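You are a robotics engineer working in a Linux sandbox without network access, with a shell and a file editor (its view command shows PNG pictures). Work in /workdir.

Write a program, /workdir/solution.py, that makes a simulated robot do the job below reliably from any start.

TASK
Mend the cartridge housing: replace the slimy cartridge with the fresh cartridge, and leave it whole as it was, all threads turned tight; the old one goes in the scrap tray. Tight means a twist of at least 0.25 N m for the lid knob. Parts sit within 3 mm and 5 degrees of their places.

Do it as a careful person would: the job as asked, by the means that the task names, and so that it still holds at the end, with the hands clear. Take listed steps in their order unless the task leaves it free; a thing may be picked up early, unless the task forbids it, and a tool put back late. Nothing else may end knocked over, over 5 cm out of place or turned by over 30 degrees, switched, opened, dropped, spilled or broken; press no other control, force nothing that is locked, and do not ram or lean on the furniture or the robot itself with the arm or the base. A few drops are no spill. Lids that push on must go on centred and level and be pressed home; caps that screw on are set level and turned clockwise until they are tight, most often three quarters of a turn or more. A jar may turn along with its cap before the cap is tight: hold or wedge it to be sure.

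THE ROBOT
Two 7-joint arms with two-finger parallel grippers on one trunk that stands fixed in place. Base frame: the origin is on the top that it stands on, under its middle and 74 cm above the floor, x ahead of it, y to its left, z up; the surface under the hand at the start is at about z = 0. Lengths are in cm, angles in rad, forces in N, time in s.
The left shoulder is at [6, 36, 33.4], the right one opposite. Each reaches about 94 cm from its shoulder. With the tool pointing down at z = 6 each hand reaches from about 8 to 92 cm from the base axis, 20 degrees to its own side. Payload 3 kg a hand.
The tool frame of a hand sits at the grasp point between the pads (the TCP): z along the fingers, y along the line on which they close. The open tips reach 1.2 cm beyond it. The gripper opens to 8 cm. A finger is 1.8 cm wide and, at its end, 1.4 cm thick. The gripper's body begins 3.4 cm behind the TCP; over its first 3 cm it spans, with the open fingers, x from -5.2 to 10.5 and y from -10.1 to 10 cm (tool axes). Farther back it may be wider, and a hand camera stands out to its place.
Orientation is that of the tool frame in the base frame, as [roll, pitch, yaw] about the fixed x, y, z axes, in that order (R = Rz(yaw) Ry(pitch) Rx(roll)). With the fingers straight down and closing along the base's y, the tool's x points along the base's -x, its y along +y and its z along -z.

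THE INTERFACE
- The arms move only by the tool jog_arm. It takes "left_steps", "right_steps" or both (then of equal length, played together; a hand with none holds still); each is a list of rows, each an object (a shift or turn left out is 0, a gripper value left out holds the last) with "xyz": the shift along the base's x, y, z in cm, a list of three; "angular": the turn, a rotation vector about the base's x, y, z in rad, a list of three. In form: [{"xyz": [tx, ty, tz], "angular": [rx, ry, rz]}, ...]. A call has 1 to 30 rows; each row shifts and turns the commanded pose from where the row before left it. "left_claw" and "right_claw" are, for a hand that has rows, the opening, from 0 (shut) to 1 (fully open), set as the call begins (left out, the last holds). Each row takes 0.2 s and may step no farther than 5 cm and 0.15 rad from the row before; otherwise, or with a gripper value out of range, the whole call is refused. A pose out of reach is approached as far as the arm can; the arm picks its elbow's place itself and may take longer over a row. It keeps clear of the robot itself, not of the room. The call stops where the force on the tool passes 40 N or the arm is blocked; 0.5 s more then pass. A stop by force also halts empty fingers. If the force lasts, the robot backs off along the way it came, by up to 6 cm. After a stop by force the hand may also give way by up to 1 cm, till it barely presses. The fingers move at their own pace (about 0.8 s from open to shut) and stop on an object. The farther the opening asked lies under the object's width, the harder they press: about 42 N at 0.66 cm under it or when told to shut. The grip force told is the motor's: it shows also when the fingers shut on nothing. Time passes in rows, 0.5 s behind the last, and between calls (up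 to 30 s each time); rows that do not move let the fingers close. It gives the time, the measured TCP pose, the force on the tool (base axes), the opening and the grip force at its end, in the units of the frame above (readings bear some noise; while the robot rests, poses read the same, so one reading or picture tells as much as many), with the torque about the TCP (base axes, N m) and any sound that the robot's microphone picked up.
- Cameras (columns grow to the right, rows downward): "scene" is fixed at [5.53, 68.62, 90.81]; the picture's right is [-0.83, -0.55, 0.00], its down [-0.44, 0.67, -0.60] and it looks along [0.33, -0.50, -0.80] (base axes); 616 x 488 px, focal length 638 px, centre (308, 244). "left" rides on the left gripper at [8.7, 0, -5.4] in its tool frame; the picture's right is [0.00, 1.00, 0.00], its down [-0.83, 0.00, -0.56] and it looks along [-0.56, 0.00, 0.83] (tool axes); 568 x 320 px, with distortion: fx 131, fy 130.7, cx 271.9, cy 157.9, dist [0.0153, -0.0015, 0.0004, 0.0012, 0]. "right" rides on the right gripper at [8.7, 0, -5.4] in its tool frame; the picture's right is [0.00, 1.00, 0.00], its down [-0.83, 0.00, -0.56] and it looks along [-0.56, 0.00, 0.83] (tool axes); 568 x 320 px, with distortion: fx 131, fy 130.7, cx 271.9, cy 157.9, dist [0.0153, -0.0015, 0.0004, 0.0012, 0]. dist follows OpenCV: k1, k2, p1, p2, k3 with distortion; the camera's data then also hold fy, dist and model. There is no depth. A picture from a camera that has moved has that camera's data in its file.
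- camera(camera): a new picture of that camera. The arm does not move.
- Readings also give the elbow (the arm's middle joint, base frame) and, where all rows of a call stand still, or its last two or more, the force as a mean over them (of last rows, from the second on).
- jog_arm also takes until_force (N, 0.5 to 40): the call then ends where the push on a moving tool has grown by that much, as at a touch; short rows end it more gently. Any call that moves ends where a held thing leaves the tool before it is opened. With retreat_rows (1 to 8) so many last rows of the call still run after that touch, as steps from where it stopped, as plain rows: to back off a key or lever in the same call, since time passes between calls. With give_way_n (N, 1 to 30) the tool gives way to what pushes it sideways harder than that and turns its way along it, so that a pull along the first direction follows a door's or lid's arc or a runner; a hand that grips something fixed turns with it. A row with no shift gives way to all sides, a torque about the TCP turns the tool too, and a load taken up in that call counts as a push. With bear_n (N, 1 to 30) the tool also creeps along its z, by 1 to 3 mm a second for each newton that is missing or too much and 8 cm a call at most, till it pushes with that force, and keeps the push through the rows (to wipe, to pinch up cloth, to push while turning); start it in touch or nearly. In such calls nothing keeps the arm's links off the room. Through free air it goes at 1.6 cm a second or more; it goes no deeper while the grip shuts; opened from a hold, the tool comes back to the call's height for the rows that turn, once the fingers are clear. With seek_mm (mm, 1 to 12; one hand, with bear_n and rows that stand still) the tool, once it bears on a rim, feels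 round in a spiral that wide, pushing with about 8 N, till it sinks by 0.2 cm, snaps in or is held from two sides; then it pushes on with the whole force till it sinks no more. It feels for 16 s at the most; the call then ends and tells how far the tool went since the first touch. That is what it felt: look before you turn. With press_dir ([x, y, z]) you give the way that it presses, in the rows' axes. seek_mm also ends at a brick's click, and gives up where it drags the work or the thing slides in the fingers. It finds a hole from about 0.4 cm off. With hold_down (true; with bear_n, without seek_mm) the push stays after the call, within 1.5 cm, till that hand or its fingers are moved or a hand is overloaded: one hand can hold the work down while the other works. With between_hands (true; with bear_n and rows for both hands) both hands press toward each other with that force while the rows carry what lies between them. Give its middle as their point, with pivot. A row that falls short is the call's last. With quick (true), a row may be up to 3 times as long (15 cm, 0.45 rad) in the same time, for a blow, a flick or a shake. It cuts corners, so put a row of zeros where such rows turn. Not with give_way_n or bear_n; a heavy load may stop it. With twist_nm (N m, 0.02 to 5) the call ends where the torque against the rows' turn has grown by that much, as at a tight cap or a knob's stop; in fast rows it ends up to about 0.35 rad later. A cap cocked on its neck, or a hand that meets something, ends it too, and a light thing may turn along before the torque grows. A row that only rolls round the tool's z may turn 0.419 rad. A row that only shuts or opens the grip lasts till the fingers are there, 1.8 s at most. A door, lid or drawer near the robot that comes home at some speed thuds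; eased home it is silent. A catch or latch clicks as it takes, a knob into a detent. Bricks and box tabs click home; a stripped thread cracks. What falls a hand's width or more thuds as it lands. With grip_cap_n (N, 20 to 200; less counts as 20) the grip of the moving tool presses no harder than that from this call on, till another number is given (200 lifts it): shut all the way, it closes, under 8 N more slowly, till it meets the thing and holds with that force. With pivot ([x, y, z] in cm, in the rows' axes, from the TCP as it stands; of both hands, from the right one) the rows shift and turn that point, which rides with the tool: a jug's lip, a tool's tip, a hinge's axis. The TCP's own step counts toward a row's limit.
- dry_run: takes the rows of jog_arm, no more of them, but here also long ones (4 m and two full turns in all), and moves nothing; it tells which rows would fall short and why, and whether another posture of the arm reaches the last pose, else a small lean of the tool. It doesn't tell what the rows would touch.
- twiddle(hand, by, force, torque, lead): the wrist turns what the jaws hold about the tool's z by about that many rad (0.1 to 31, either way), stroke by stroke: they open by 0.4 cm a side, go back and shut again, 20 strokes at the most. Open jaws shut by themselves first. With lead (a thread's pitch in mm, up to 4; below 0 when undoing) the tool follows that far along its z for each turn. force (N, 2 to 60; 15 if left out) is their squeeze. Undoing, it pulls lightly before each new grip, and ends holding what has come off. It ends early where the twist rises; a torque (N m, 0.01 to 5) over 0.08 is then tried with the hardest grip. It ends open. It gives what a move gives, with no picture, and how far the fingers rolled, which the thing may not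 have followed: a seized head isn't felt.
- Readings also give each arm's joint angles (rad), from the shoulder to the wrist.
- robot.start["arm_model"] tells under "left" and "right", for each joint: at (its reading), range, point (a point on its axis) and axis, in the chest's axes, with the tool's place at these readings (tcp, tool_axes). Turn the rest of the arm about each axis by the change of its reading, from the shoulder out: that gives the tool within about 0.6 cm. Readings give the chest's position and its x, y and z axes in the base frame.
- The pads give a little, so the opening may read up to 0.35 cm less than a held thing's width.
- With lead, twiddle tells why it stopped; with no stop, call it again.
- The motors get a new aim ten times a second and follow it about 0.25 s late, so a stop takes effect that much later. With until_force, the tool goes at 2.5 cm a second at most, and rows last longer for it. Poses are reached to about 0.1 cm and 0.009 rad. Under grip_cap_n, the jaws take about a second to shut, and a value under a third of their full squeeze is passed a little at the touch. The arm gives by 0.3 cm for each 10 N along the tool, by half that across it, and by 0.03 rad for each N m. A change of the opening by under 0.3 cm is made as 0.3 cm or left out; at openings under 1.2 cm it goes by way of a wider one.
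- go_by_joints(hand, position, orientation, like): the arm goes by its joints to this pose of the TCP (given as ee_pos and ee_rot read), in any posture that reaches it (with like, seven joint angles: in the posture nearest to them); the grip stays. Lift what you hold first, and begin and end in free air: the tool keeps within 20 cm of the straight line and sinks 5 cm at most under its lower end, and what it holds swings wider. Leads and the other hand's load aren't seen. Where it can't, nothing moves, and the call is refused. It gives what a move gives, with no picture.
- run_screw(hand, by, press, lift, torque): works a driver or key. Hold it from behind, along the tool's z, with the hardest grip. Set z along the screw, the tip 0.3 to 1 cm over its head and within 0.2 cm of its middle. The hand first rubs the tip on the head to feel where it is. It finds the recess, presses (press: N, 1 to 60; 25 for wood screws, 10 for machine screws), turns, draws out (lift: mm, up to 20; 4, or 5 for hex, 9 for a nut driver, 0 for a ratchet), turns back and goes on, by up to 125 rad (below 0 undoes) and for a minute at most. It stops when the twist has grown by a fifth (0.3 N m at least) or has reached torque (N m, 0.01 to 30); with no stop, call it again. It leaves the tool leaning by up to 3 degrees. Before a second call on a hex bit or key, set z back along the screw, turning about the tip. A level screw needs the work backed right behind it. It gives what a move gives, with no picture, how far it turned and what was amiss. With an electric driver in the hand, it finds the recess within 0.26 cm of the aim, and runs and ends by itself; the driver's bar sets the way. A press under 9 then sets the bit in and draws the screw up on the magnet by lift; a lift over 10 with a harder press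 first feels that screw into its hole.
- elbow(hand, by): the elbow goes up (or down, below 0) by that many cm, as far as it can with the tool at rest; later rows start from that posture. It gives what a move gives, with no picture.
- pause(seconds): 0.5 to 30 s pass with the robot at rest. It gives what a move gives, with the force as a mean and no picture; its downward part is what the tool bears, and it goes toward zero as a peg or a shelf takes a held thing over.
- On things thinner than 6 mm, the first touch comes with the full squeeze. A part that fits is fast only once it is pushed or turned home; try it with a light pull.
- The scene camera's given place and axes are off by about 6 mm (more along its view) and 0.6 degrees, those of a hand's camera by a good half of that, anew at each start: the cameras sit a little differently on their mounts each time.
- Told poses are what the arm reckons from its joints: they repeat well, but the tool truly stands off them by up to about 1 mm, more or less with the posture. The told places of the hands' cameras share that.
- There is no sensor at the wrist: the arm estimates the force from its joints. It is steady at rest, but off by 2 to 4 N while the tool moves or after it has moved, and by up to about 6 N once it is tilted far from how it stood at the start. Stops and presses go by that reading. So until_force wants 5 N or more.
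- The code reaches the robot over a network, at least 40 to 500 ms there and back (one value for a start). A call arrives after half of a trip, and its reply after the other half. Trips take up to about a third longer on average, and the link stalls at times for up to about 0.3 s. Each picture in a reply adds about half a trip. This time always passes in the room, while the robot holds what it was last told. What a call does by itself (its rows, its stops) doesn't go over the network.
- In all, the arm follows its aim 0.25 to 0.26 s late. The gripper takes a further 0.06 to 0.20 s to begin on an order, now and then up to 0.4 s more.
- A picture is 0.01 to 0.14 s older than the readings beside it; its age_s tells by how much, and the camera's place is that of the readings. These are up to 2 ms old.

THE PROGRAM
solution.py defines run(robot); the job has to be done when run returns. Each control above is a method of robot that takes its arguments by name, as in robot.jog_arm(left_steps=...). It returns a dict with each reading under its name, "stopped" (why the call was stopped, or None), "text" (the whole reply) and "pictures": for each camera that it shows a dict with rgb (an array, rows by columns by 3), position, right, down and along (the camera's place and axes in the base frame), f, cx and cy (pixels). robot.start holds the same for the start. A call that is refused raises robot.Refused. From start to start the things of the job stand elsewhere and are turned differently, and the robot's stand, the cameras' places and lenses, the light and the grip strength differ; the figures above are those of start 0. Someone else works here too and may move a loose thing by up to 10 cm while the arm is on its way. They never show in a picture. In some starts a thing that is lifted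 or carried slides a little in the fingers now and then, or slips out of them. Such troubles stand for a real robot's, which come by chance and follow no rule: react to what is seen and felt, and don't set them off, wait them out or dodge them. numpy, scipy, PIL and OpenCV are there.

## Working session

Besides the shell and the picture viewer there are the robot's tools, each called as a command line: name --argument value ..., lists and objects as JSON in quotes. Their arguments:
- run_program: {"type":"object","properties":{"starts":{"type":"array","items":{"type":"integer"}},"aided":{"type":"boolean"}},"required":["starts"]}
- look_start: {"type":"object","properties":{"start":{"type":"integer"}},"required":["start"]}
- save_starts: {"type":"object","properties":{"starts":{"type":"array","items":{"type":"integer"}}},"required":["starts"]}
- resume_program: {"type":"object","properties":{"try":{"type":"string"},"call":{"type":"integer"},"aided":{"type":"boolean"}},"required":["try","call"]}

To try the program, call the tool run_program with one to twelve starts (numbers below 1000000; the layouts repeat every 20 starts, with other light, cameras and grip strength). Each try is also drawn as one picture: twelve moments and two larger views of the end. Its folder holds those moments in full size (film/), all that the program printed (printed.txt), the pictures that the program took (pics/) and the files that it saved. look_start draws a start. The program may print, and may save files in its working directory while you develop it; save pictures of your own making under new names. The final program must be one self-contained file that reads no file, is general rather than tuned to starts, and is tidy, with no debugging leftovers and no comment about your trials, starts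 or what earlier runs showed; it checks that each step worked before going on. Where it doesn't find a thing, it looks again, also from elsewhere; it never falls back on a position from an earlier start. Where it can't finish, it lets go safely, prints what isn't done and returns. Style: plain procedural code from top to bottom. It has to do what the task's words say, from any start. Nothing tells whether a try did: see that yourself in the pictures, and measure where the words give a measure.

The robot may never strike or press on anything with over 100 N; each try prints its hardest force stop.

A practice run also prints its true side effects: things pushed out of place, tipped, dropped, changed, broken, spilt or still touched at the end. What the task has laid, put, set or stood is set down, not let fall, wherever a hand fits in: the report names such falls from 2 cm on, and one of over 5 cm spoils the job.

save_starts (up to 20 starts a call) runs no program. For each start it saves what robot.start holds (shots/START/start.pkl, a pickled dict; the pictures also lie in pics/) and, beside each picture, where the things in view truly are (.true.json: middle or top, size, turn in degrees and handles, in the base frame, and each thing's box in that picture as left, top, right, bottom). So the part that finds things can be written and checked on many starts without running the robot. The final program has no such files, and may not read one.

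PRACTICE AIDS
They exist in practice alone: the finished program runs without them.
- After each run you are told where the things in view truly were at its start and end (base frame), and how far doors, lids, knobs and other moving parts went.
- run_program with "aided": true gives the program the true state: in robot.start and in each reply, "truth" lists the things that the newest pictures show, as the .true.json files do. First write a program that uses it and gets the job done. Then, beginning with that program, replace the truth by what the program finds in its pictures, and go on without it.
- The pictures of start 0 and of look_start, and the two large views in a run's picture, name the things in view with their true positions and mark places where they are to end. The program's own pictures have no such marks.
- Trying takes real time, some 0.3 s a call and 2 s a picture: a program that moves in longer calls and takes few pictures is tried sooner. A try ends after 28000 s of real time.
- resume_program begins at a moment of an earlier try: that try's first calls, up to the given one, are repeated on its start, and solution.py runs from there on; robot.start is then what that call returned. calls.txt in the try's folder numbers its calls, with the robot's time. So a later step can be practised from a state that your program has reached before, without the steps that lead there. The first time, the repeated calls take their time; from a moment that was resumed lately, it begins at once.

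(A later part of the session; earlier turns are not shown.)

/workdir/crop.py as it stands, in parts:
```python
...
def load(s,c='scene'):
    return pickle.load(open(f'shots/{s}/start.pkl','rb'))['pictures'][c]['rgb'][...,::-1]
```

View /workdir/pics/leaf.png

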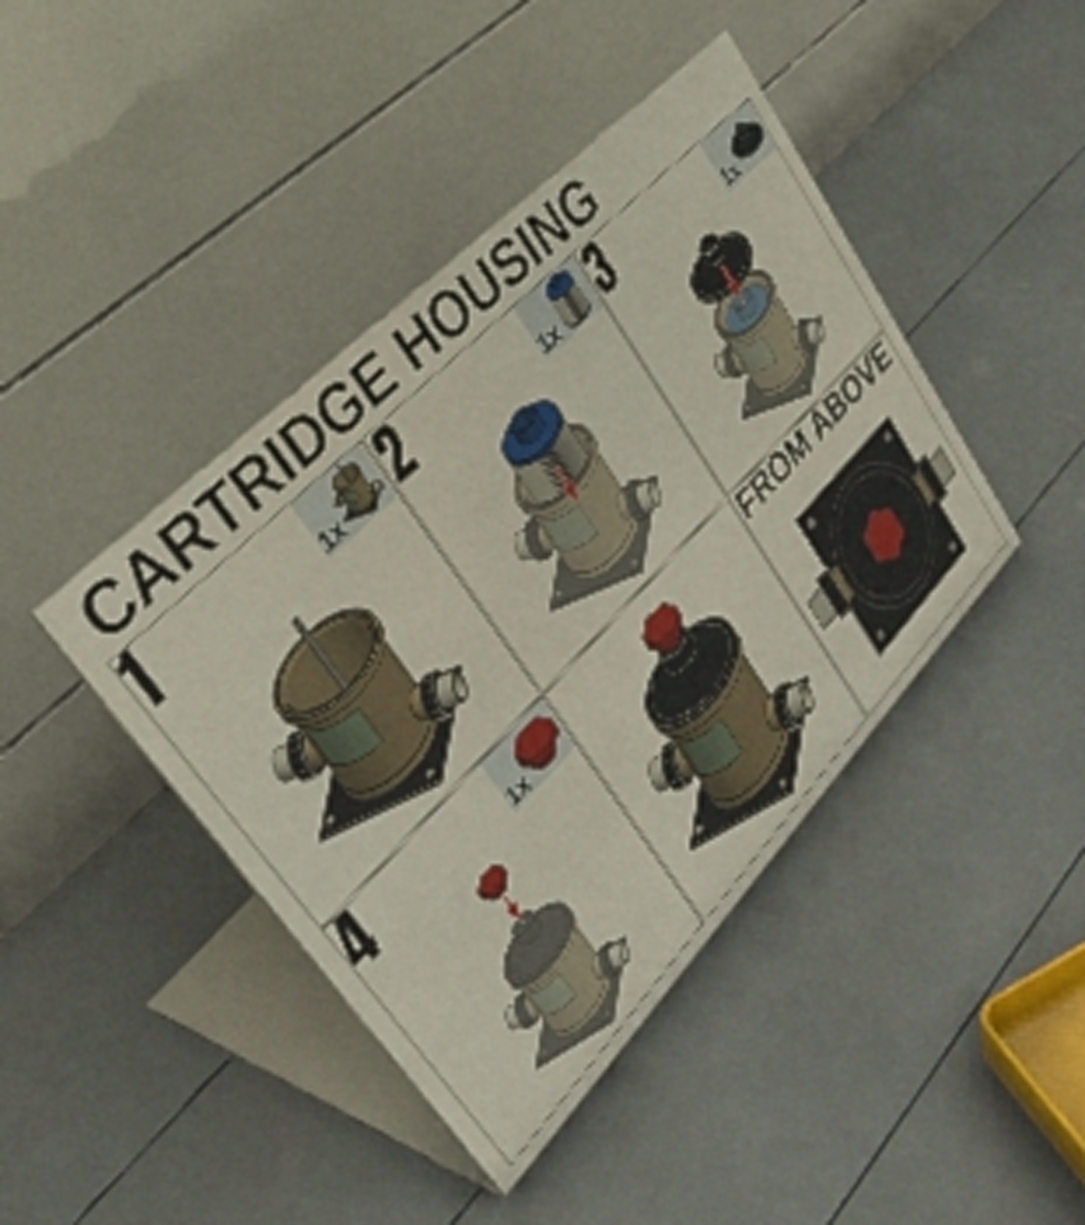

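View /workdir/pics/parts.png

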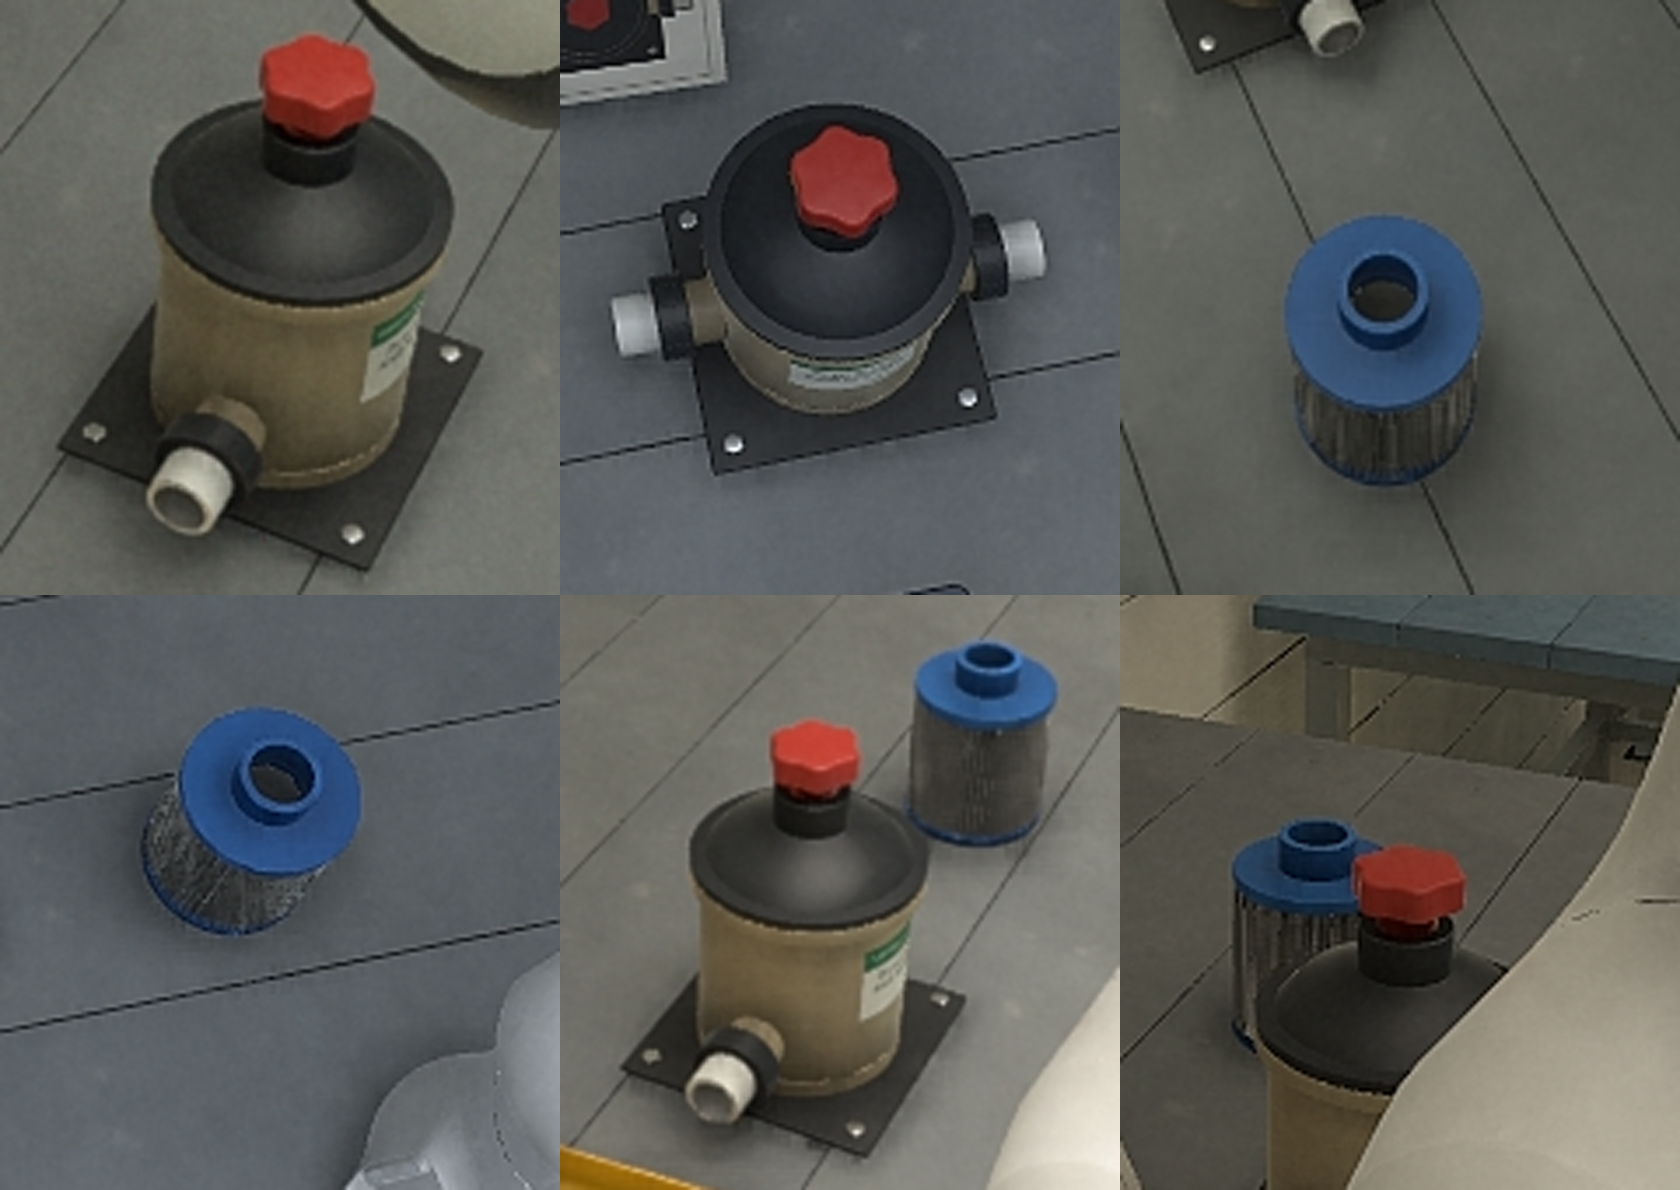

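```bash
cd /workdir; mkdir -p dev; cat > dev/lib.py <<'EOF'
import numpy as np, cv2, pickle, json
from scipy.spatial.transform import Rotation as Rot
S = {}
def down(yaw=0.0, pitch=0.0):
    return Rot.from_euler('z', yaw) * Rot.from_euler('y', pitch) * Rot.from_matrix(np.diag([-1.0, 1.0, -1.0]))
def pose(h):
    r = S['r']
    return np.array(r[h+'_ee_pos']), Rot.from_euler('xyz', r[h+'_ee_rot'])
def show(r, tag=''):
    out=[tag, 't=%.1f'%r.get('time',-1), 'stop=%s'%r.get('stopped')]
    for h in ('left','right'):
        if h+'_ee_pos' in r and h in S.get('hands',('left','right')):
            out.append('%s p%s r%s F%s M%s gap%s gf%s'%(h[0],r[h+'_ee_pos'],r[h+'_ee_rot'],r[h+'_contact_force'],r[h+'_moment'],r[h+'_finger_gap'],r[h+'_grip_force']))
    print(*out)
    extra=[l for l in r['text'].split('\n') if not l.startswith(('time','left_','right_','chest'))]
    if extra: print('    TEXT:',extra)
def keep(r, tag=''):
    S['r'] = {**S.get('r',{}), **r}
    show(r, tag)
    return r
def move(robot, h, p=None, R=None, claw=None, step=4.0, tag='', hold=0, **kw):
    p0, R0 = pose(h)
    d = np.zeros(3) if p is None else np.array(p, float) - p0
    w = np.zeros(3) if R is None else (R * R0.inv()).as_rotvec()
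    n = max(1, int(np.ceil(max(np.linalg.norm(d)/step, np.linalg.norm(w)/0.14))))
    rows = [{'xyz': (d/n).tolist(), 'angular': (w/n).tolist()} for _ in range(n)] + [{'xyz':[0,0,0]}]*hold
    if claw is not None: kw[h+'_claw'] = claw
    while rows:
        r = keep(robot.jog_arm(**{h+'_steps': rows[:30]}, **kw), tag or 'move')
        rows = rows[30:]
        if r['stopped']: break
    return r
def shot(robot, c, name):
    r = robot.camera(camera=c)
    pickle.dump({'pic': r['pictures'][c], 'truth': r.get('truth'), 'read': {k:v for k,v in S['r'].items() if k not in ('pictures','truth')}}, open(name+'.pkl','wb'))
    return r
def thing(r, name):
    t = r['truth']
    if isinstance(t, dict): t = t['things']
    for x in t:
        if x['name']==name: return x
EOF
cat > dev/e1.py <<'EOF'
def run(robot):
    keep(robot.start,'start')
    print(robot.start['truth'])
    print([m for m in dir(robot) if not m.startswith('_')])
    k = np.array(thing(robot.start,'lid knob')['centre'])
    h='left'
    r=move(robot,h,[k[0],k[1],32],down(0))
    print(r.keys(), r['pictures'].keys())
    print(r['text'])
    r=shot(robot,h,'a'); print(r.keys()); print(r['text']); print(r['truth'])
    move(robot,h,[k[0],k[1],25],down(0))
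    shot(robot,h,'b')
    move(robot,h,[k[0],k[1],21],down(0))
    shot(robot,h,'c')
    move(robot,h,claw=0,grip_cap_n=20,hold=3)
    shot(robot,h,'d')
    r=keep(robot.twiddle(hand=h,by=-6.28,force=20,lead=-1.5),'twiddle')
    print(r['text'])
    r=shot(robot,'scene','e'); print(r['truth'])
EOF
cat dev/lib.py dev/e1.py > solution.py
```

```text
(no output)
```

run_program --starts '[0]' --aided true

```text
start 0: the program ran to its end; ended at 42 s after 10 calls; force stops 0; side effects: none; picture: runs/002_start0/film.png
truly, at the start (base frame, cm): fresh cartridge middle [24.7, -15.4, 6.3], turned 170.0 degrees; housing lid middle [35.0, 10.0, 15.6], turned -90.0 degrees; lid knob middle [35.0, 10.0, 19.9], turned -90.0 degrees; scrap top [37.7, 37.7, 0.4], turned -98.0 degrees; leaflet middle [60.5, 34.2, 13.3], turned -85.0 degrees; scrap tray middle [37.7, 37.7, 1.5], turned -98.0 degrees; housing tank middle [35.0, 10.0, 9.9], turned -90.0 degrees
truly, at the end (base frame, cm): fresh cartridge middle [24.7, -15.4, 6.3], turned 170.0 degrees; housing lid middle [35.0, 10.0, 15.6], turned -90.0 degrees; lid knob middle [35.0, 10.0, 20.0], turned -89.0 degrees; scrap top [37.7, 37.7, 0.4], turned -98.0 degrees; housing tank middle [35.0, 10.0, 9.9], turned -90.0 degrees; spacer comb middle [18.0, 26.0, 1.0], turned -99.0 degrees; scrap tray middle [37.7, 37.7, 1.5], turned -98.0 degrees; leaflet middle [60.5, 34.2, 13.3], turned -85.0 degrees
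0.04, -0.03] gap8.0 gf0.1
    TEXT: ["left joints allow a turn about the tool's z of: [4.538, -2.094]"]
move t=7.9 stop=None l p[35.05, 10.0, 20.96] r[3.14, -0.003, -3.139] F[1.3, 0.0, 1.8] M[0.11, -0.08, -0.27] gap5.02 gf20.3 r p[57.69, -0.9, 40.88] r[-3.141, 0.001, -3.141] F[-0.1, -0.3, 0.1] M[-0.01, 0.04, -0.03] gap8.0 gf0.1
    TEXT: ["left joints allow a turn about the tool's z of: [4.538, -2.094]"]
twiddle t=41.6 stop=None l p[35.06, 10.03, 21.08] r[3.136, -0.004, -3.13] F[0.6, 0.4, 0.2] M[-0.1, -0.01, -0.06] gap6.42 gf0.0 r p[57.69, -0.9, 40.88] r[-3.141, 0.001, -3.141] F[0.2, -0.7, -0.1] M[0.12, 0.0, -0.12] gap8.0 gf0.1
    TEXT: ['fingers rolled: -6.283', 'strokes: 4']
time: 41.6
left_ee_pos: [35.06, 10.03, 21.08]
left_ee_rot: [3.136, -0.004, -3.13]
left_contact_force: [0.6, 0.4, 0.2]
left_mean force: [0.56, 0.41, 0.24]
left_moment: [-0.1, -0.01, -0.06]
left_finger_gap: 6.42
left_grip_force: 0.0
left_joint angles: [0.159, -0.326, 0.604, 2.714, 0.278, 0.723, 0.539]
left_elbow: [1.61, 31.98, 65.49]
right_ee_pos: [57.69, -0.9, 40.88]
right_ee_rot: [-3.141, 0.001, -3.141]
right_contact_force: [0.2, -0.7, -0.1]
right_mean force: [0.24, -0.6, -0.14]
right_moment: [0.12, 0.0, -0.12]
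right_finger_gap: 8.0
right_grip_force: 0.1
right_joint angles: [0.529, 0.201, 0.075, 1.611, -0.016, 1.328, 0.606]
right_elbow: [18.1, -28.19, 62.7]
chest position: [-0.01, -0.01, 33.38]
chest axes: [[1.0, 0.0, 0.0], [0.0, 1.0, 0.0], [0.0, 0.0, 1.0]]
fingers rolled: -6.283
strokes: 4
[{'name': 'fresh cartridge', 'centre': [24.7, -15.4, 6.3], 'size': [9.6, 9.6, 12.5], 'yaw': 170.0, 'tilt': 0, 'foot_top_z': [0.0, 12.5]}, {'name': 'housing lid', 'centre': [35.0, 10.0, 15.6], 'size': [13.6, 13.6, 5.8], 'yaw': -90.0, 'tilt': 0, 'foot_top_z': [12.7, 18.5]}, {'name': 'lid knob', 'centre': [35.0, 10.0, 20.0], 'size': [5.1, 4.4, 2.8], 'yaw': -89.0, 'tilt': 0, 'foot_top_z': [18.6, 21.4]}, {'name': 'scrap', 'top': [37.7, 37.7, 0.4], 'size': [14.4, 14.4], 'yaw': -98.0}, {'name': 'housing tank', 'centre': [35.0, 10.0, 9.9], 'size': [23.6, 16.0, 19.7], 'yaw': -90.0, 'tilt': 0, 'foot_top_z': [0.0, 19.7]}, {'name': 'spacer comb', 'centre': [18.0, 26.0, 1.0], 'size': [6.7, 2.2, 1.9], 'yaw': -99.0, 'tilt': 0, 'foot_top_z': [0.0, 1.9]}, {'name': 'scrap tray', 'centre': [37.7, 37.7, 1.5], 'size': [15.0, 15.0, 3.0], 'yaw': -98.0, 'tilt': 0, 'foot_top_z': [0.0, 3.0]}, {'name': 'leaflet', 'centre': [60.5, 34.2, 13.3], 'size': [42.0, 19.3, 26.5], 'yaw': -85.0, 'tilt': 0, 'foot_top_z': [0.0, 26.5]}]
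```

```bash
cd /workdir/runs/002_start0; ls -R . | head -60; cat calls.txt; head -c 6000 printed.txt
```

```text
.:
a.pkl
b.pkl
c.pkl
calls.txt
d.pkl
e.pkl
film
film.png
pics
printed.txt
solution.py

./film:
00_0s.png
01_0s.png
02_8s.png
03_8s.png
04_8s.png
05_42s.png
06_42s.png
07_42s.png
08_42s.png
09_42s.png
10_42s.png
11_42s.png

./pics:
000_left.json
000_left.png
000_right.json
000_right.png
000_scene.json
000_scene.png
002_left.json
002_left.png
004_left.json
004_left.png
006_left.json
006_left.png
009_left.json
009_left.png
012_scene.json
012_scene.png
1 2.2 s jog_arm
2 2.3 s camera
3 3.4 s jog_arm
4 3.5 s camera
5 4.5 s jog_arm
6 4.7 s camera
7 7.9 s jog_arm
8 8.0 s camera
9 41.6 s twiddle
10 41.7 s camera
start t=0.0 stop=None l p[42.43, 38.34, 42.87] r[3.142, 0.0, -3.14] F[0.0, 0.0, 0.0] M[0.0, 0.0, 0.0] gap8.0 gf0.0 r p[57.69, -0.9, 40.89] r[-3.141, 0.001, -3.141] F[0.0, 0.0, 0.0] M[0.0, 0.0, 0.0] gap8.0 gf0.0
[{'name': 'fresh cartridge', 'centre': [24.7, -15.4, 6.3], 'size': [9.6, 9.6, 12.5], 'yaw': 170.0, 'tilt': 0, 'foot_top_z': [0.0, 12.5]}, {'name': 'housing lid', 'centre': [35.0, 10.0, 15.6], 'size': [13.6, 13.6, 5.8], 'yaw': -90.0, 'tilt': 0, 'foot_top_z': [12.7, 18.5]}, {'name': 'lid knob', 'centre': [35.0, 10.0, 19.9], 'size': [5.1, 4.4, 2.8], 'yaw': -90.0, 'tilt': 0, 'foot_top_z': [18.5, 21.3]}, {'name': 'scrap', 'top': [37.7, 37.7, 0.4], 'size': [14.4, 14.4], 'yaw': -98.0}, {'name': 'leaflet', 'centre': [60.5, 34.2, 13.3], 'size': [42.0, 19.3, 26.5], 'yaw': -85.0, 'tilt': 0, 'foot_top_z': [0.0, 26.5]}, {'name': 'scrap tray', 'centre': [37.7, 37.7, 1.5], 'size': [15.0, 15.0, 3.0], 'yaw': -98.0, 'tilt': 0, 'foot_top_z': [0.0, 3.0]}, {'name': 'housing tank', 'centre': [35.0, 10.0, 9.9], 'size': [23.6, 16.0, 19.7], 'yaw': -90.0, 'tilt': 0, 'foot_top_z':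 [0.0, 19.7]}]
['Refused', 'start']
move t=2.2 stop=None l p[34.95, 10.04, 31.94] r[3.138, 0.0, -3.138] F[0.9, 0.1, -0.3] M[0.0, -0.01, -0.12] gap8.0 gf0.1 r p[57.69, -0.9, 40.87] r[-3.141, 0.0, -3.141] F[-0.1, -0.1, -0.1] M[-0.05, 0.02, -0.03] gap8.0 gf0.1
    TEXT: ["left joints allow a turn about the tool's z of: [5.236, -2.094]"]
dict_keys(['stopped', 'text', 'time', 'left_ee_pos', 'left_ee_rot', 'left_contact_force', 'left_moment', 'left_finger_gap', 'left_grip_force', 'left_joint angles', 'left_elbow', 'right_ee_pos', 'right_ee_rot', 'right_contact_force', 'right_moment', 'right_finger_gap', 'right_grip_force', 'right_joint angles', 'right_elbow', "left joints allow a turn about the tool's z of", 'chest position', 'chest axes', 'truth', 'pictures']) dict_keys([])
time: 2.2
left_ee_pos: [34.95, 10.04, 31.94]
left_ee_rot: [3.138, 0.0, -3.138]
left_contact_force: [0.9, 0.1, -0.3]
left_moment: [0.0, -0.01, -0.12]
left_finger_gap: 8.0
left_grip_force: 0.1
left_joint angles: [0.281, -0.518, 0.424, 2.576, 0.232, 1.058, 0.543]
left_elbow: [-3.69, 35.31, 64.59]
right_ee_pos: [57.69, -0.9, 40.87]
right_ee_rot: [-3.141, 0.0, -3.141]
right_contact_force: [-0.1, -0.1, -0.1]
right_moment: [-0.05, 0.02, -0.03]
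right_finger_gap: 8.0
right_grip_force: 0.1
right_joint angles: [0.529, 0.201, 0.075, 1.611, -0.016, 1.33, 0.607]
right_elbow: [18.1, -28.19, 62.7]
left joints allow a turn about the tool's z of: [5.236, -2.094]
chest position: [-0.01, -0.01, 33.38]
chest axes: [[1.0, 0.0, 0.0], [0.0, 1.0, 0.0], [0.0, 0.0, 1.0]]
dict_keys(['stopped', 'text', 'taken', 'truth', 'pictures'])
taken
[{'name': 'fresh cartridge', 'centre': [24.7, -15.4, 6.3], 'size': [9.6, 9.6, 12.5], 'yaw': 170.0, 'tilt': 0, 'foot_top_z': [0.0, 12.5]}, {'name': 'housing lid', 'centre': [35.0, 10.0, 15.6], 'size': [13.6, 13.6, 5.8], 'yaw': -90.0, 'tilt': 0, 'foot_top_z': [12.7, 18.5]}, {'name': 'lid knob', 'centre': [35.0, 10.0, 19.9], 'size': [5.1, 4.4, 2.8], 'yaw': -90.0, 'tilt': 0, 'foot_top_z': [18.5, 21.3]}, {'name': 'scrap', 'top': [37.7, 37.7, 0.4], 'size': [14.4, 14.4], 'yaw': -98.0}, {'name': 'housing tank', 'centre': [35.0, 10.0, 9.9], 'size': [23.6, 16.0, 19.7], 'yaw': -90.0, 'tilt': 0, 'foot_top_z': [0.0, 19.7]}, {'name': 'spacer comb', 'centre': [18.0, 26.0, 1.0], 'size': [6.7, 2.2, 1.9], 'yaw': -99.0, 'tilt': 0, 'foot_top_z': [0.0, 1.9]}, {'name': 'scrap tray', 'centre': [37.7, 37.7, 1.5], 'size': [15.0, 15.0, 3.0], 'yaw': -98.0, 'tilt': 0, 'foot_top_z': [0.0, 3.0]}, {'name': 'leaflet', 'centre': [60.5, 34.2, 13.3], 'size': [42.0, 19.3, 26.5], 'yaw': -85.0, 'tilt': 0, 'foot_top_z': [0.0, 26.5]}]
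move t=3.4 stop=None l p[35.02, 9.99, 25.07] r[-3.136, 0.0, 3.134] F[0.9, -0.3, 0.7] M[-0.01, 0.05, -0.16] gap8.0 gf0.0 r p[57.68, -0.9, 40.88] r[-3.141, 0.001, -3.141] F[-0.1, -0.1, -0.2] M[-0.06, 0.04, -0.03] gap8.0 gf0.1
    TEXT: ["left joints allow a turn about the tool's z of: [5.061, -2.094]"]
move t=4.5 stop=None l p[35.06, 9.95, 20.96] r[3.14, -0.003, -3.139] F[1.3, 0.3, 1.7] M[-0.02, -0.05, -0.31] gap8.0 gf0.0 r p[57.69, -0.9, 40.89] r[-3.141, 0.001, -3.141] F[0.0, -0.3, -0.1] M[-0.02, 0.04, -0.03] gap8.0 gf0.1
    TEXT: ["left joints allow a turn about the tool's z of: [4.538, -2.094]"]
move t=7.9 stop=None l p[35.05, 10.0, 20.96] r[3.14, -0.003, -3.139] F[1.3, 0.0, 1.8] M[0.11, -0.08, -0.27] gap5.02 gf20.3 r p[57.69, -0.9, 40.88] r[-3.141, 0.001, -3.141] F[-0.1, -0.3, 0.1] M[-0.01, 0.04, -0.03] gap8.0 gf0.1
    TEXT: ["left joints allow a turn about the tool's z of: [4.538, -2.094]"]
twiddle t=41.6 stop=None l p[35.06, 10.03, 21.08] r[3.136, -0.004, -3.13] F[0.6, 0.4, 0.2] M[-0.1, -0.01, -0.06] gap6.42 gf0.0 r p[57.69, -0.9, 40.88] r[-3.141, 0.001, -3.141] F[0.2, -0.7, -0.1] M[0.12, 0.0, -0.12] gap8.0 gf0.1
    TEXT: ['fingers rolled: -6.283', 'strokes: 4']
time: 41.6
left_ee_pos: [35.06, 10.03, 21.08]
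left_ee_rot: [3.136, -0.004, -3.13]
left_contact_force: [0.6, 0.4, 0.2]
left_mean force: [0.56, 0.41, 0.24]
left_moment: [-0.1, -0.01, -0.06]
left_finger_gap: 6.42
left_grip_force: 0.0
left_joint angles: [0.159, -0.326, 0.604, 2.714, 0.278, 0.723, 0.539]
left_elbow: [1.61, 31.98, 65.49]
right_ee_pos: [57.69, -0.9, 40.88]
right_ee_rot: [-3.141, 0.001, -3.141]
right_contact_force: [0.2, -0.7, -0.1]
right_mean force: [0.24, -0.6, -0.14]
right_moment: [0.12, 0.0, -0.12]
right_finger_gap: 8.0
right_grip_force: 0.1
right_joint angles: [0.529, 0.201, 0.075, 1.611, -0.016, 1.328, 0.606]
right_elbow: [18.1, -28.19, 62.7]
chest position: [-0.01, -0.01, 33.38]
chest axes: [[1.0, 0.0, 0.0], [0.0, 1.0, 0.0], [0.0, 0.0, 1.0]]
fingers rolled: -6.283
strokes: 4
[{'name': 'fresh cartridge', 'centre': [24.7, -15.4, 6.3], 'size': [9.6, 9.6, 12.5], 'yaw': 170.0, 'tilt': 0, 'foot_top_z': [0.0, 12.5]}, {'name': 'housing lid', 'centre': [35.0, 10.0, 15.6], 'size': [13.6, 13.6, 5.8], 'yaw': -90.0, 'tilt': 0, 'foot_top_z': [12.7, 18.5]}, {'name': 'lid knob', 'centre': [35.0, 10.0, 20.
```

View /workdir/runs/002_start0/film.png

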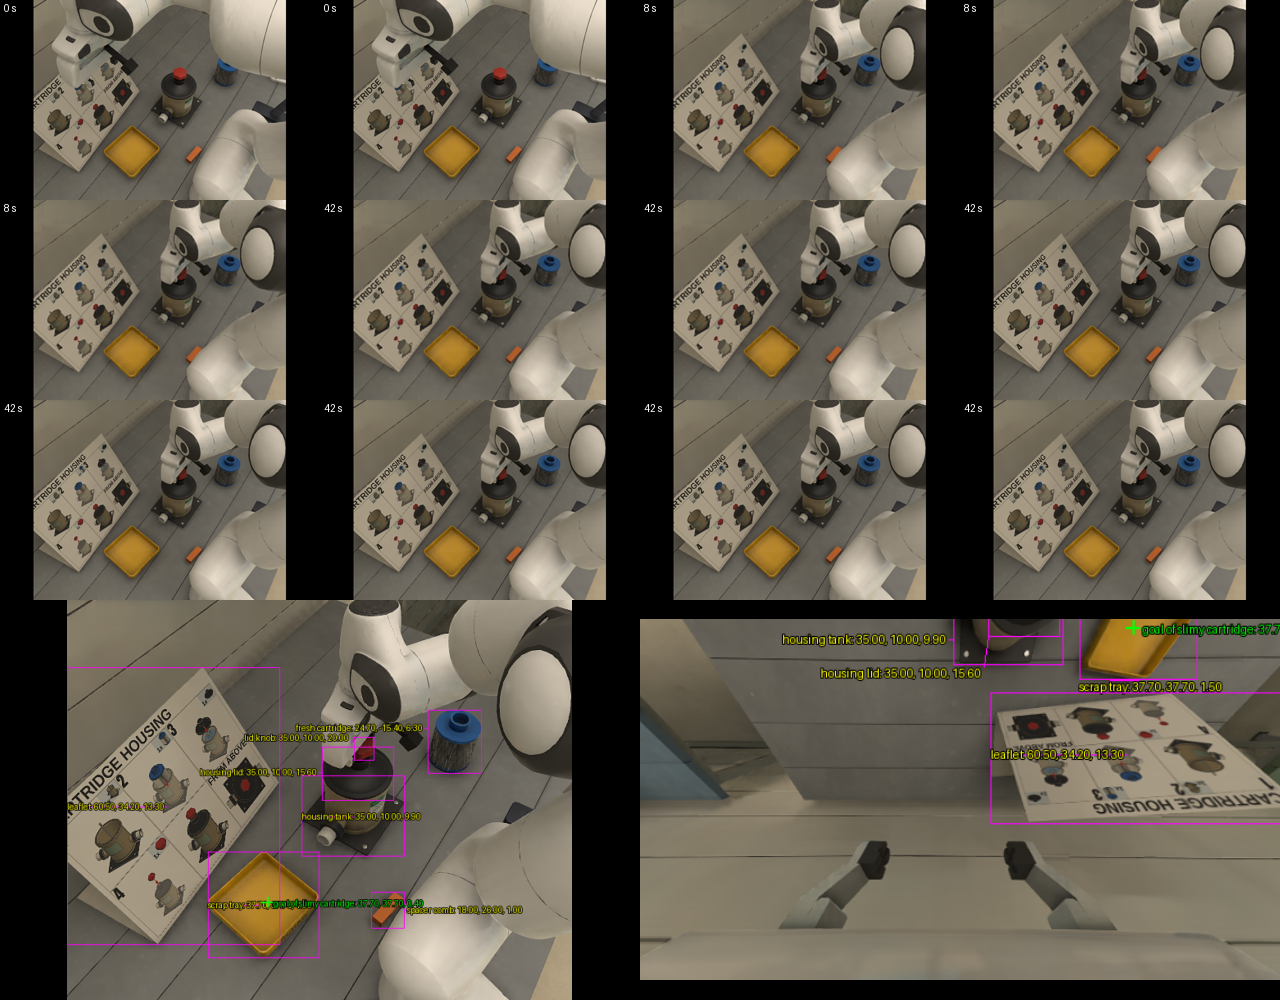

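```bash
cd /workdir; cat > dev/mont.py <<'EOF'
import sys, cv2, numpy as np, glob
# usage: mont.py out cols scale files...
out=sys.argv[1]; cols=int(sys.argv[2]); sc=float(sys.argv[3])
crop=None
fs=sys.argv[4:]
if fs[0].startswith('crop='):
    crop=[int(x) for x in fs[0][5:].split(',')]; fs=fs[1:]
ims=[]
for f in fs:
    if f.endswith('.pkl'):
        import pickle
        im=pickle.load(open(f,'rb'))['pic']['rgb'][...,::-1].copy()
    else: im=cv2.imread(f)
    if crop: im=im[crop[1]:crop[3],crop[0]:crop[2]]
    im=cv2.resize(im,None,fx=sc,fy=sc,interpolation=cv2.INTER_CUBIC if sc>1 else cv2.INTER_AREA)
    parts=f.split('/')
    cv2.putText(im,(parts[-3][-9:]+' ' if len(parts)>2 else '')+parts[-1][:-4],(4,14),0,0.5,(0,255,255),1)
    ims.append(im)
H=max(i.shape[0] for i in ims); W=max(i.shape[1] for i in ims)
rows=(len(ims)+cols-1)//cols
M=np.zeros((rows*H,cols*W,3),np.uint8)
for k,i in enumerate(ims):
    M[k//cols*H:k//cols*H+i.shape[0],k%cols*W:k%cols*W+i.shape[1]]=i
cv2.imwrite(out,M)
EOF
python3 dev/mont.py pics/v.png 2 1.6 runs/002_start0/pics/00[2469]_left.png
```

```text
(no output)
```

View /workdir/pics/v.png

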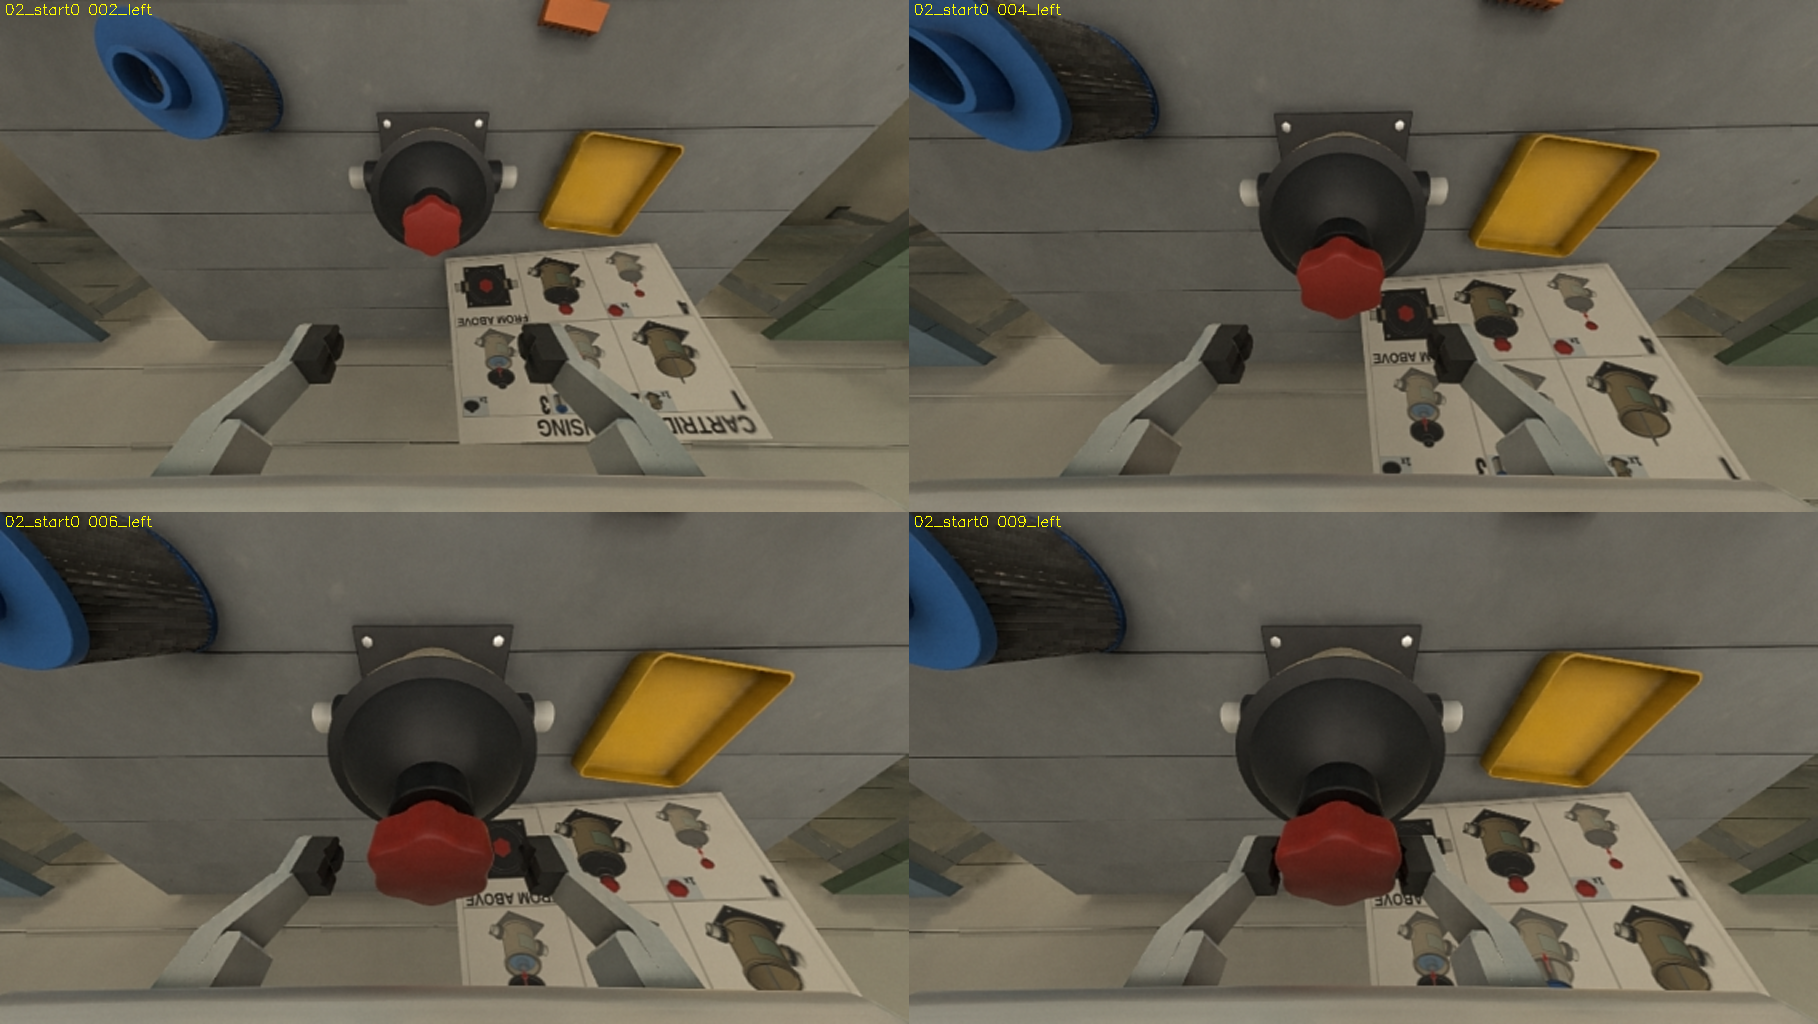

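```bash
cd /workdir; cat > dev/e2.py <<'EOF'
def run(robot):
    S['hands']=('left',)
    h='left'
    keep(robot.pause(seconds=0.5),'start')
    for i in range(10):
        r=keep(robot.twiddle(hand=h,by=-6.28,force=20,lead=-1.25),'twiddle')
        print([t for t in r['truth'] if t['name']=='lid knob'])
        if r['left_grip_force']>5: break
    r=shot(robot,h,'a'); print(thing(r,'lid knob'))
    p,R=pose(h)
    move(robot,h,p+[0,0,3],step=0.5)
    r=shot(robot,h,'b'); print(thing(r,'lid knob'))
    move(robot,h,p+[0,0,8],down(0))
    r=shot(robot,h,'c'); print(thing(r,'lid knob'))
    r=shot(robot,'scene','d'); print(thing(r,'lid knob'))
EOF
cat dev/lib.py dev/e2.py > solution.py
```

```text
(no output)
```

resume_program --try "runs/002_start0" --call 9 --aided true

```text
start 0: the program ran to its end; ended at 148 s after 10 calls; force stops 0; side effects: cf knob is still touched; picture: runs/003_start0/film.png
truly, at the start (base frame, cm): fresh cartridge middle [24.7, -15.4, 6.3], turned 170.0 degrees; housing lid middle [35.0, 10.0, 15.6], turned -90.0 degrees; lid knob middle [35.0, 10.0, 19.9], turned -90.0 degrees; scrap top [37.7, 37.7, 0.4], turned -98.0 degrees; leaflet middle [60.5, 34.2, 13.3], turned -85.0 degrees; scrap tray middle [37.7, 37.7, 1.5], turned -98.0 degrees; housing tank middle [35.0, 10.0, 9.9], turned -90.0 degrees
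truly, at the end (base frame, cm): fresh cartridge middle [24.7, -15.4, 6.3], turned 170.0 degrees; housing lid middle [35.0, 10.0, 15.6], turned -90.0 degrees; lid knob middle [35.1, 10.1, 28.9], turned -90.0 degrees; scrap top [37.7, 37.7, 0.4], turned -98.0 degrees; housing tank middle [35.0, 10.0, 9.9], turned -90.0 degrees; spacer comb middle [18.0, 26.0, 1.0], turned -99.0 degrees; scrap tray middle [37.7, 37.7, 1.5], turned -98.0 degrees; leaflet middle [60.5, 34.2, 13.3], turned -85.0 degrees
start t=42.7 stop=None l p[35.04, 10.02, 21.06] r[3.137, -0.003, -3.129] F[0.5, 0.4, 0.2] M[-0.1, 0.0, -0.05] gap6.42 gf0.2
twiddle t=76.9 stop=None l p[35.01, 10.0, 21.17] r[3.136, -0.007, -3.121] F[0.3, -0.2, 0.1] M[-0.02, 0.0, -0.2] gap6.42 gf0.0
    TEXT: ['fingers rolled: -6.283', 'strokes: 4']
[{'name': 'lid knob', 'centre': [35.0, 10.0, 20.2], 'size': [5.1, 4.4, 2.8], 'yaw': -89.0, 'tilt': 0, 'foot_top_z': [18.8, 21.6]}]
twiddle t=111.1 stop=None l p[35.09, 10.01, 21.27] r[-3.131, -0.012, -3.114] F[1.0, -0.9, 0.7] M[-0.08, 0.02, -0.34] gap6.42 gf0.1
    TEXT: ['fingers rolled: -6.283', 'strokes: 4']
[{'name': 'lid knob', 'centre': [35.0, 10.0, 20.3], 'size': [5.1, 4.4, 2.8], 'yaw': -89.0, 'tilt': 0, 'foot_top_z': [18.9, 21.7]}]
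twiddle t=145.0 stop=it has come off its thread and is still held l p[35.04, 10.06, 21.94] r[-3.133, -0.011, -3.109] F[0.6, 0.9, -0.1] M[0.09, 0.05, -0.11] gap5.02 gf20.1
    TEXT: ['fingers rolled: -6.283', 'strokes: 4', 'stopped: it has come off its thread and is still held']
[{'name': 'lid knob', 'centre': [35.0, 10.0, 20.9], 'size': [5.1, 4.4, 2.8], 'yaw': -88.0, 'tilt': 0, 'foot_top_z': [19.5, 22.4]}]
{'name': 'lid knob', 'centre': [35.0, 10.0, 20.9], 'size': [5.1, 4.4, 2.8], 'yaw': -88.0, 'tilt': 0, 'foot_top_z': [19.5, 22.4]}
move t=147.0 stop=None l p[34.99, 9.97, 24.89] r[-3.133, -0.011, -3.109] F[-0.9, -0.3, 0.3] M[-0.08, -0.04, -0.18] gap5.02 gf20.3
    TEXT: ["left joints allow a turn about the tool's z of: [5.236, -2.094]"]
{'name': 'lid knob', 'centre': [35.0, 10.0, 23.9], 'size': [5.1, 4.4, 2.8], 'yaw': -88.0, 'tilt': 0, 'foot_top_z': [22.5, 25.3]}
move t=148.1 stop=None l p[35.03, 10.14, 29.92] r[3.136, 0.0, 3.136] F[0.5, -0.6, 0.0] M[-0.17, -0.1, -0.2] gap5.02 gf20.5
    TEXT: ["left joints allow a turn about the tool's z of: [5.236, -2.094]"]
{'name': 'lid knob', 'centre': [35.0, 10.1, 28.9], 'size': [5.1, 4.4, 2.8], 'yaw': -90.0, 'tilt': 1, 'foot_top_z': [27.5, 30.4]}
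{'name': 'lid knob', 'centre': [35.0, 10.1, 28.9], 'size': [5.1, 4.4, 2.8], 'yaw': -90.0, 'tilt': 1, 'foot_top_z': [27.5, 30.4]}
```

```bash
cd /workdir; ls runs/003_start0/pics; cat runs/003_start0/calls.txt;  python3 dev/mont.py pics/v.png 2 1.6 runs/003_start0/[abcd].pkl
```

```text
020_left.json
020_left.png
022_left.json
022_left.png
024_left.json
024_left.png
025_scene.json
025_scene.png
1 2.2 s jog_arm
2 2.3 s camera
3 3.4 s jog_arm
4 3.5 s camera
5 4.5 s jog_arm
6 4.7 s camera
7 7.9 s jog_arm
8 8.0 s camera
9 41.6 s twiddle
10 42.7 s pause
11 76.9 s twiddle
12 111.1 s twiddle
13 145.0 s twiddle
14 145.1 s camera
15 147.0 s jog_arm
16 147.1 s camera
17 148.1 s jog_arm
18 148.3 s camera
19 148.4 s camera
```

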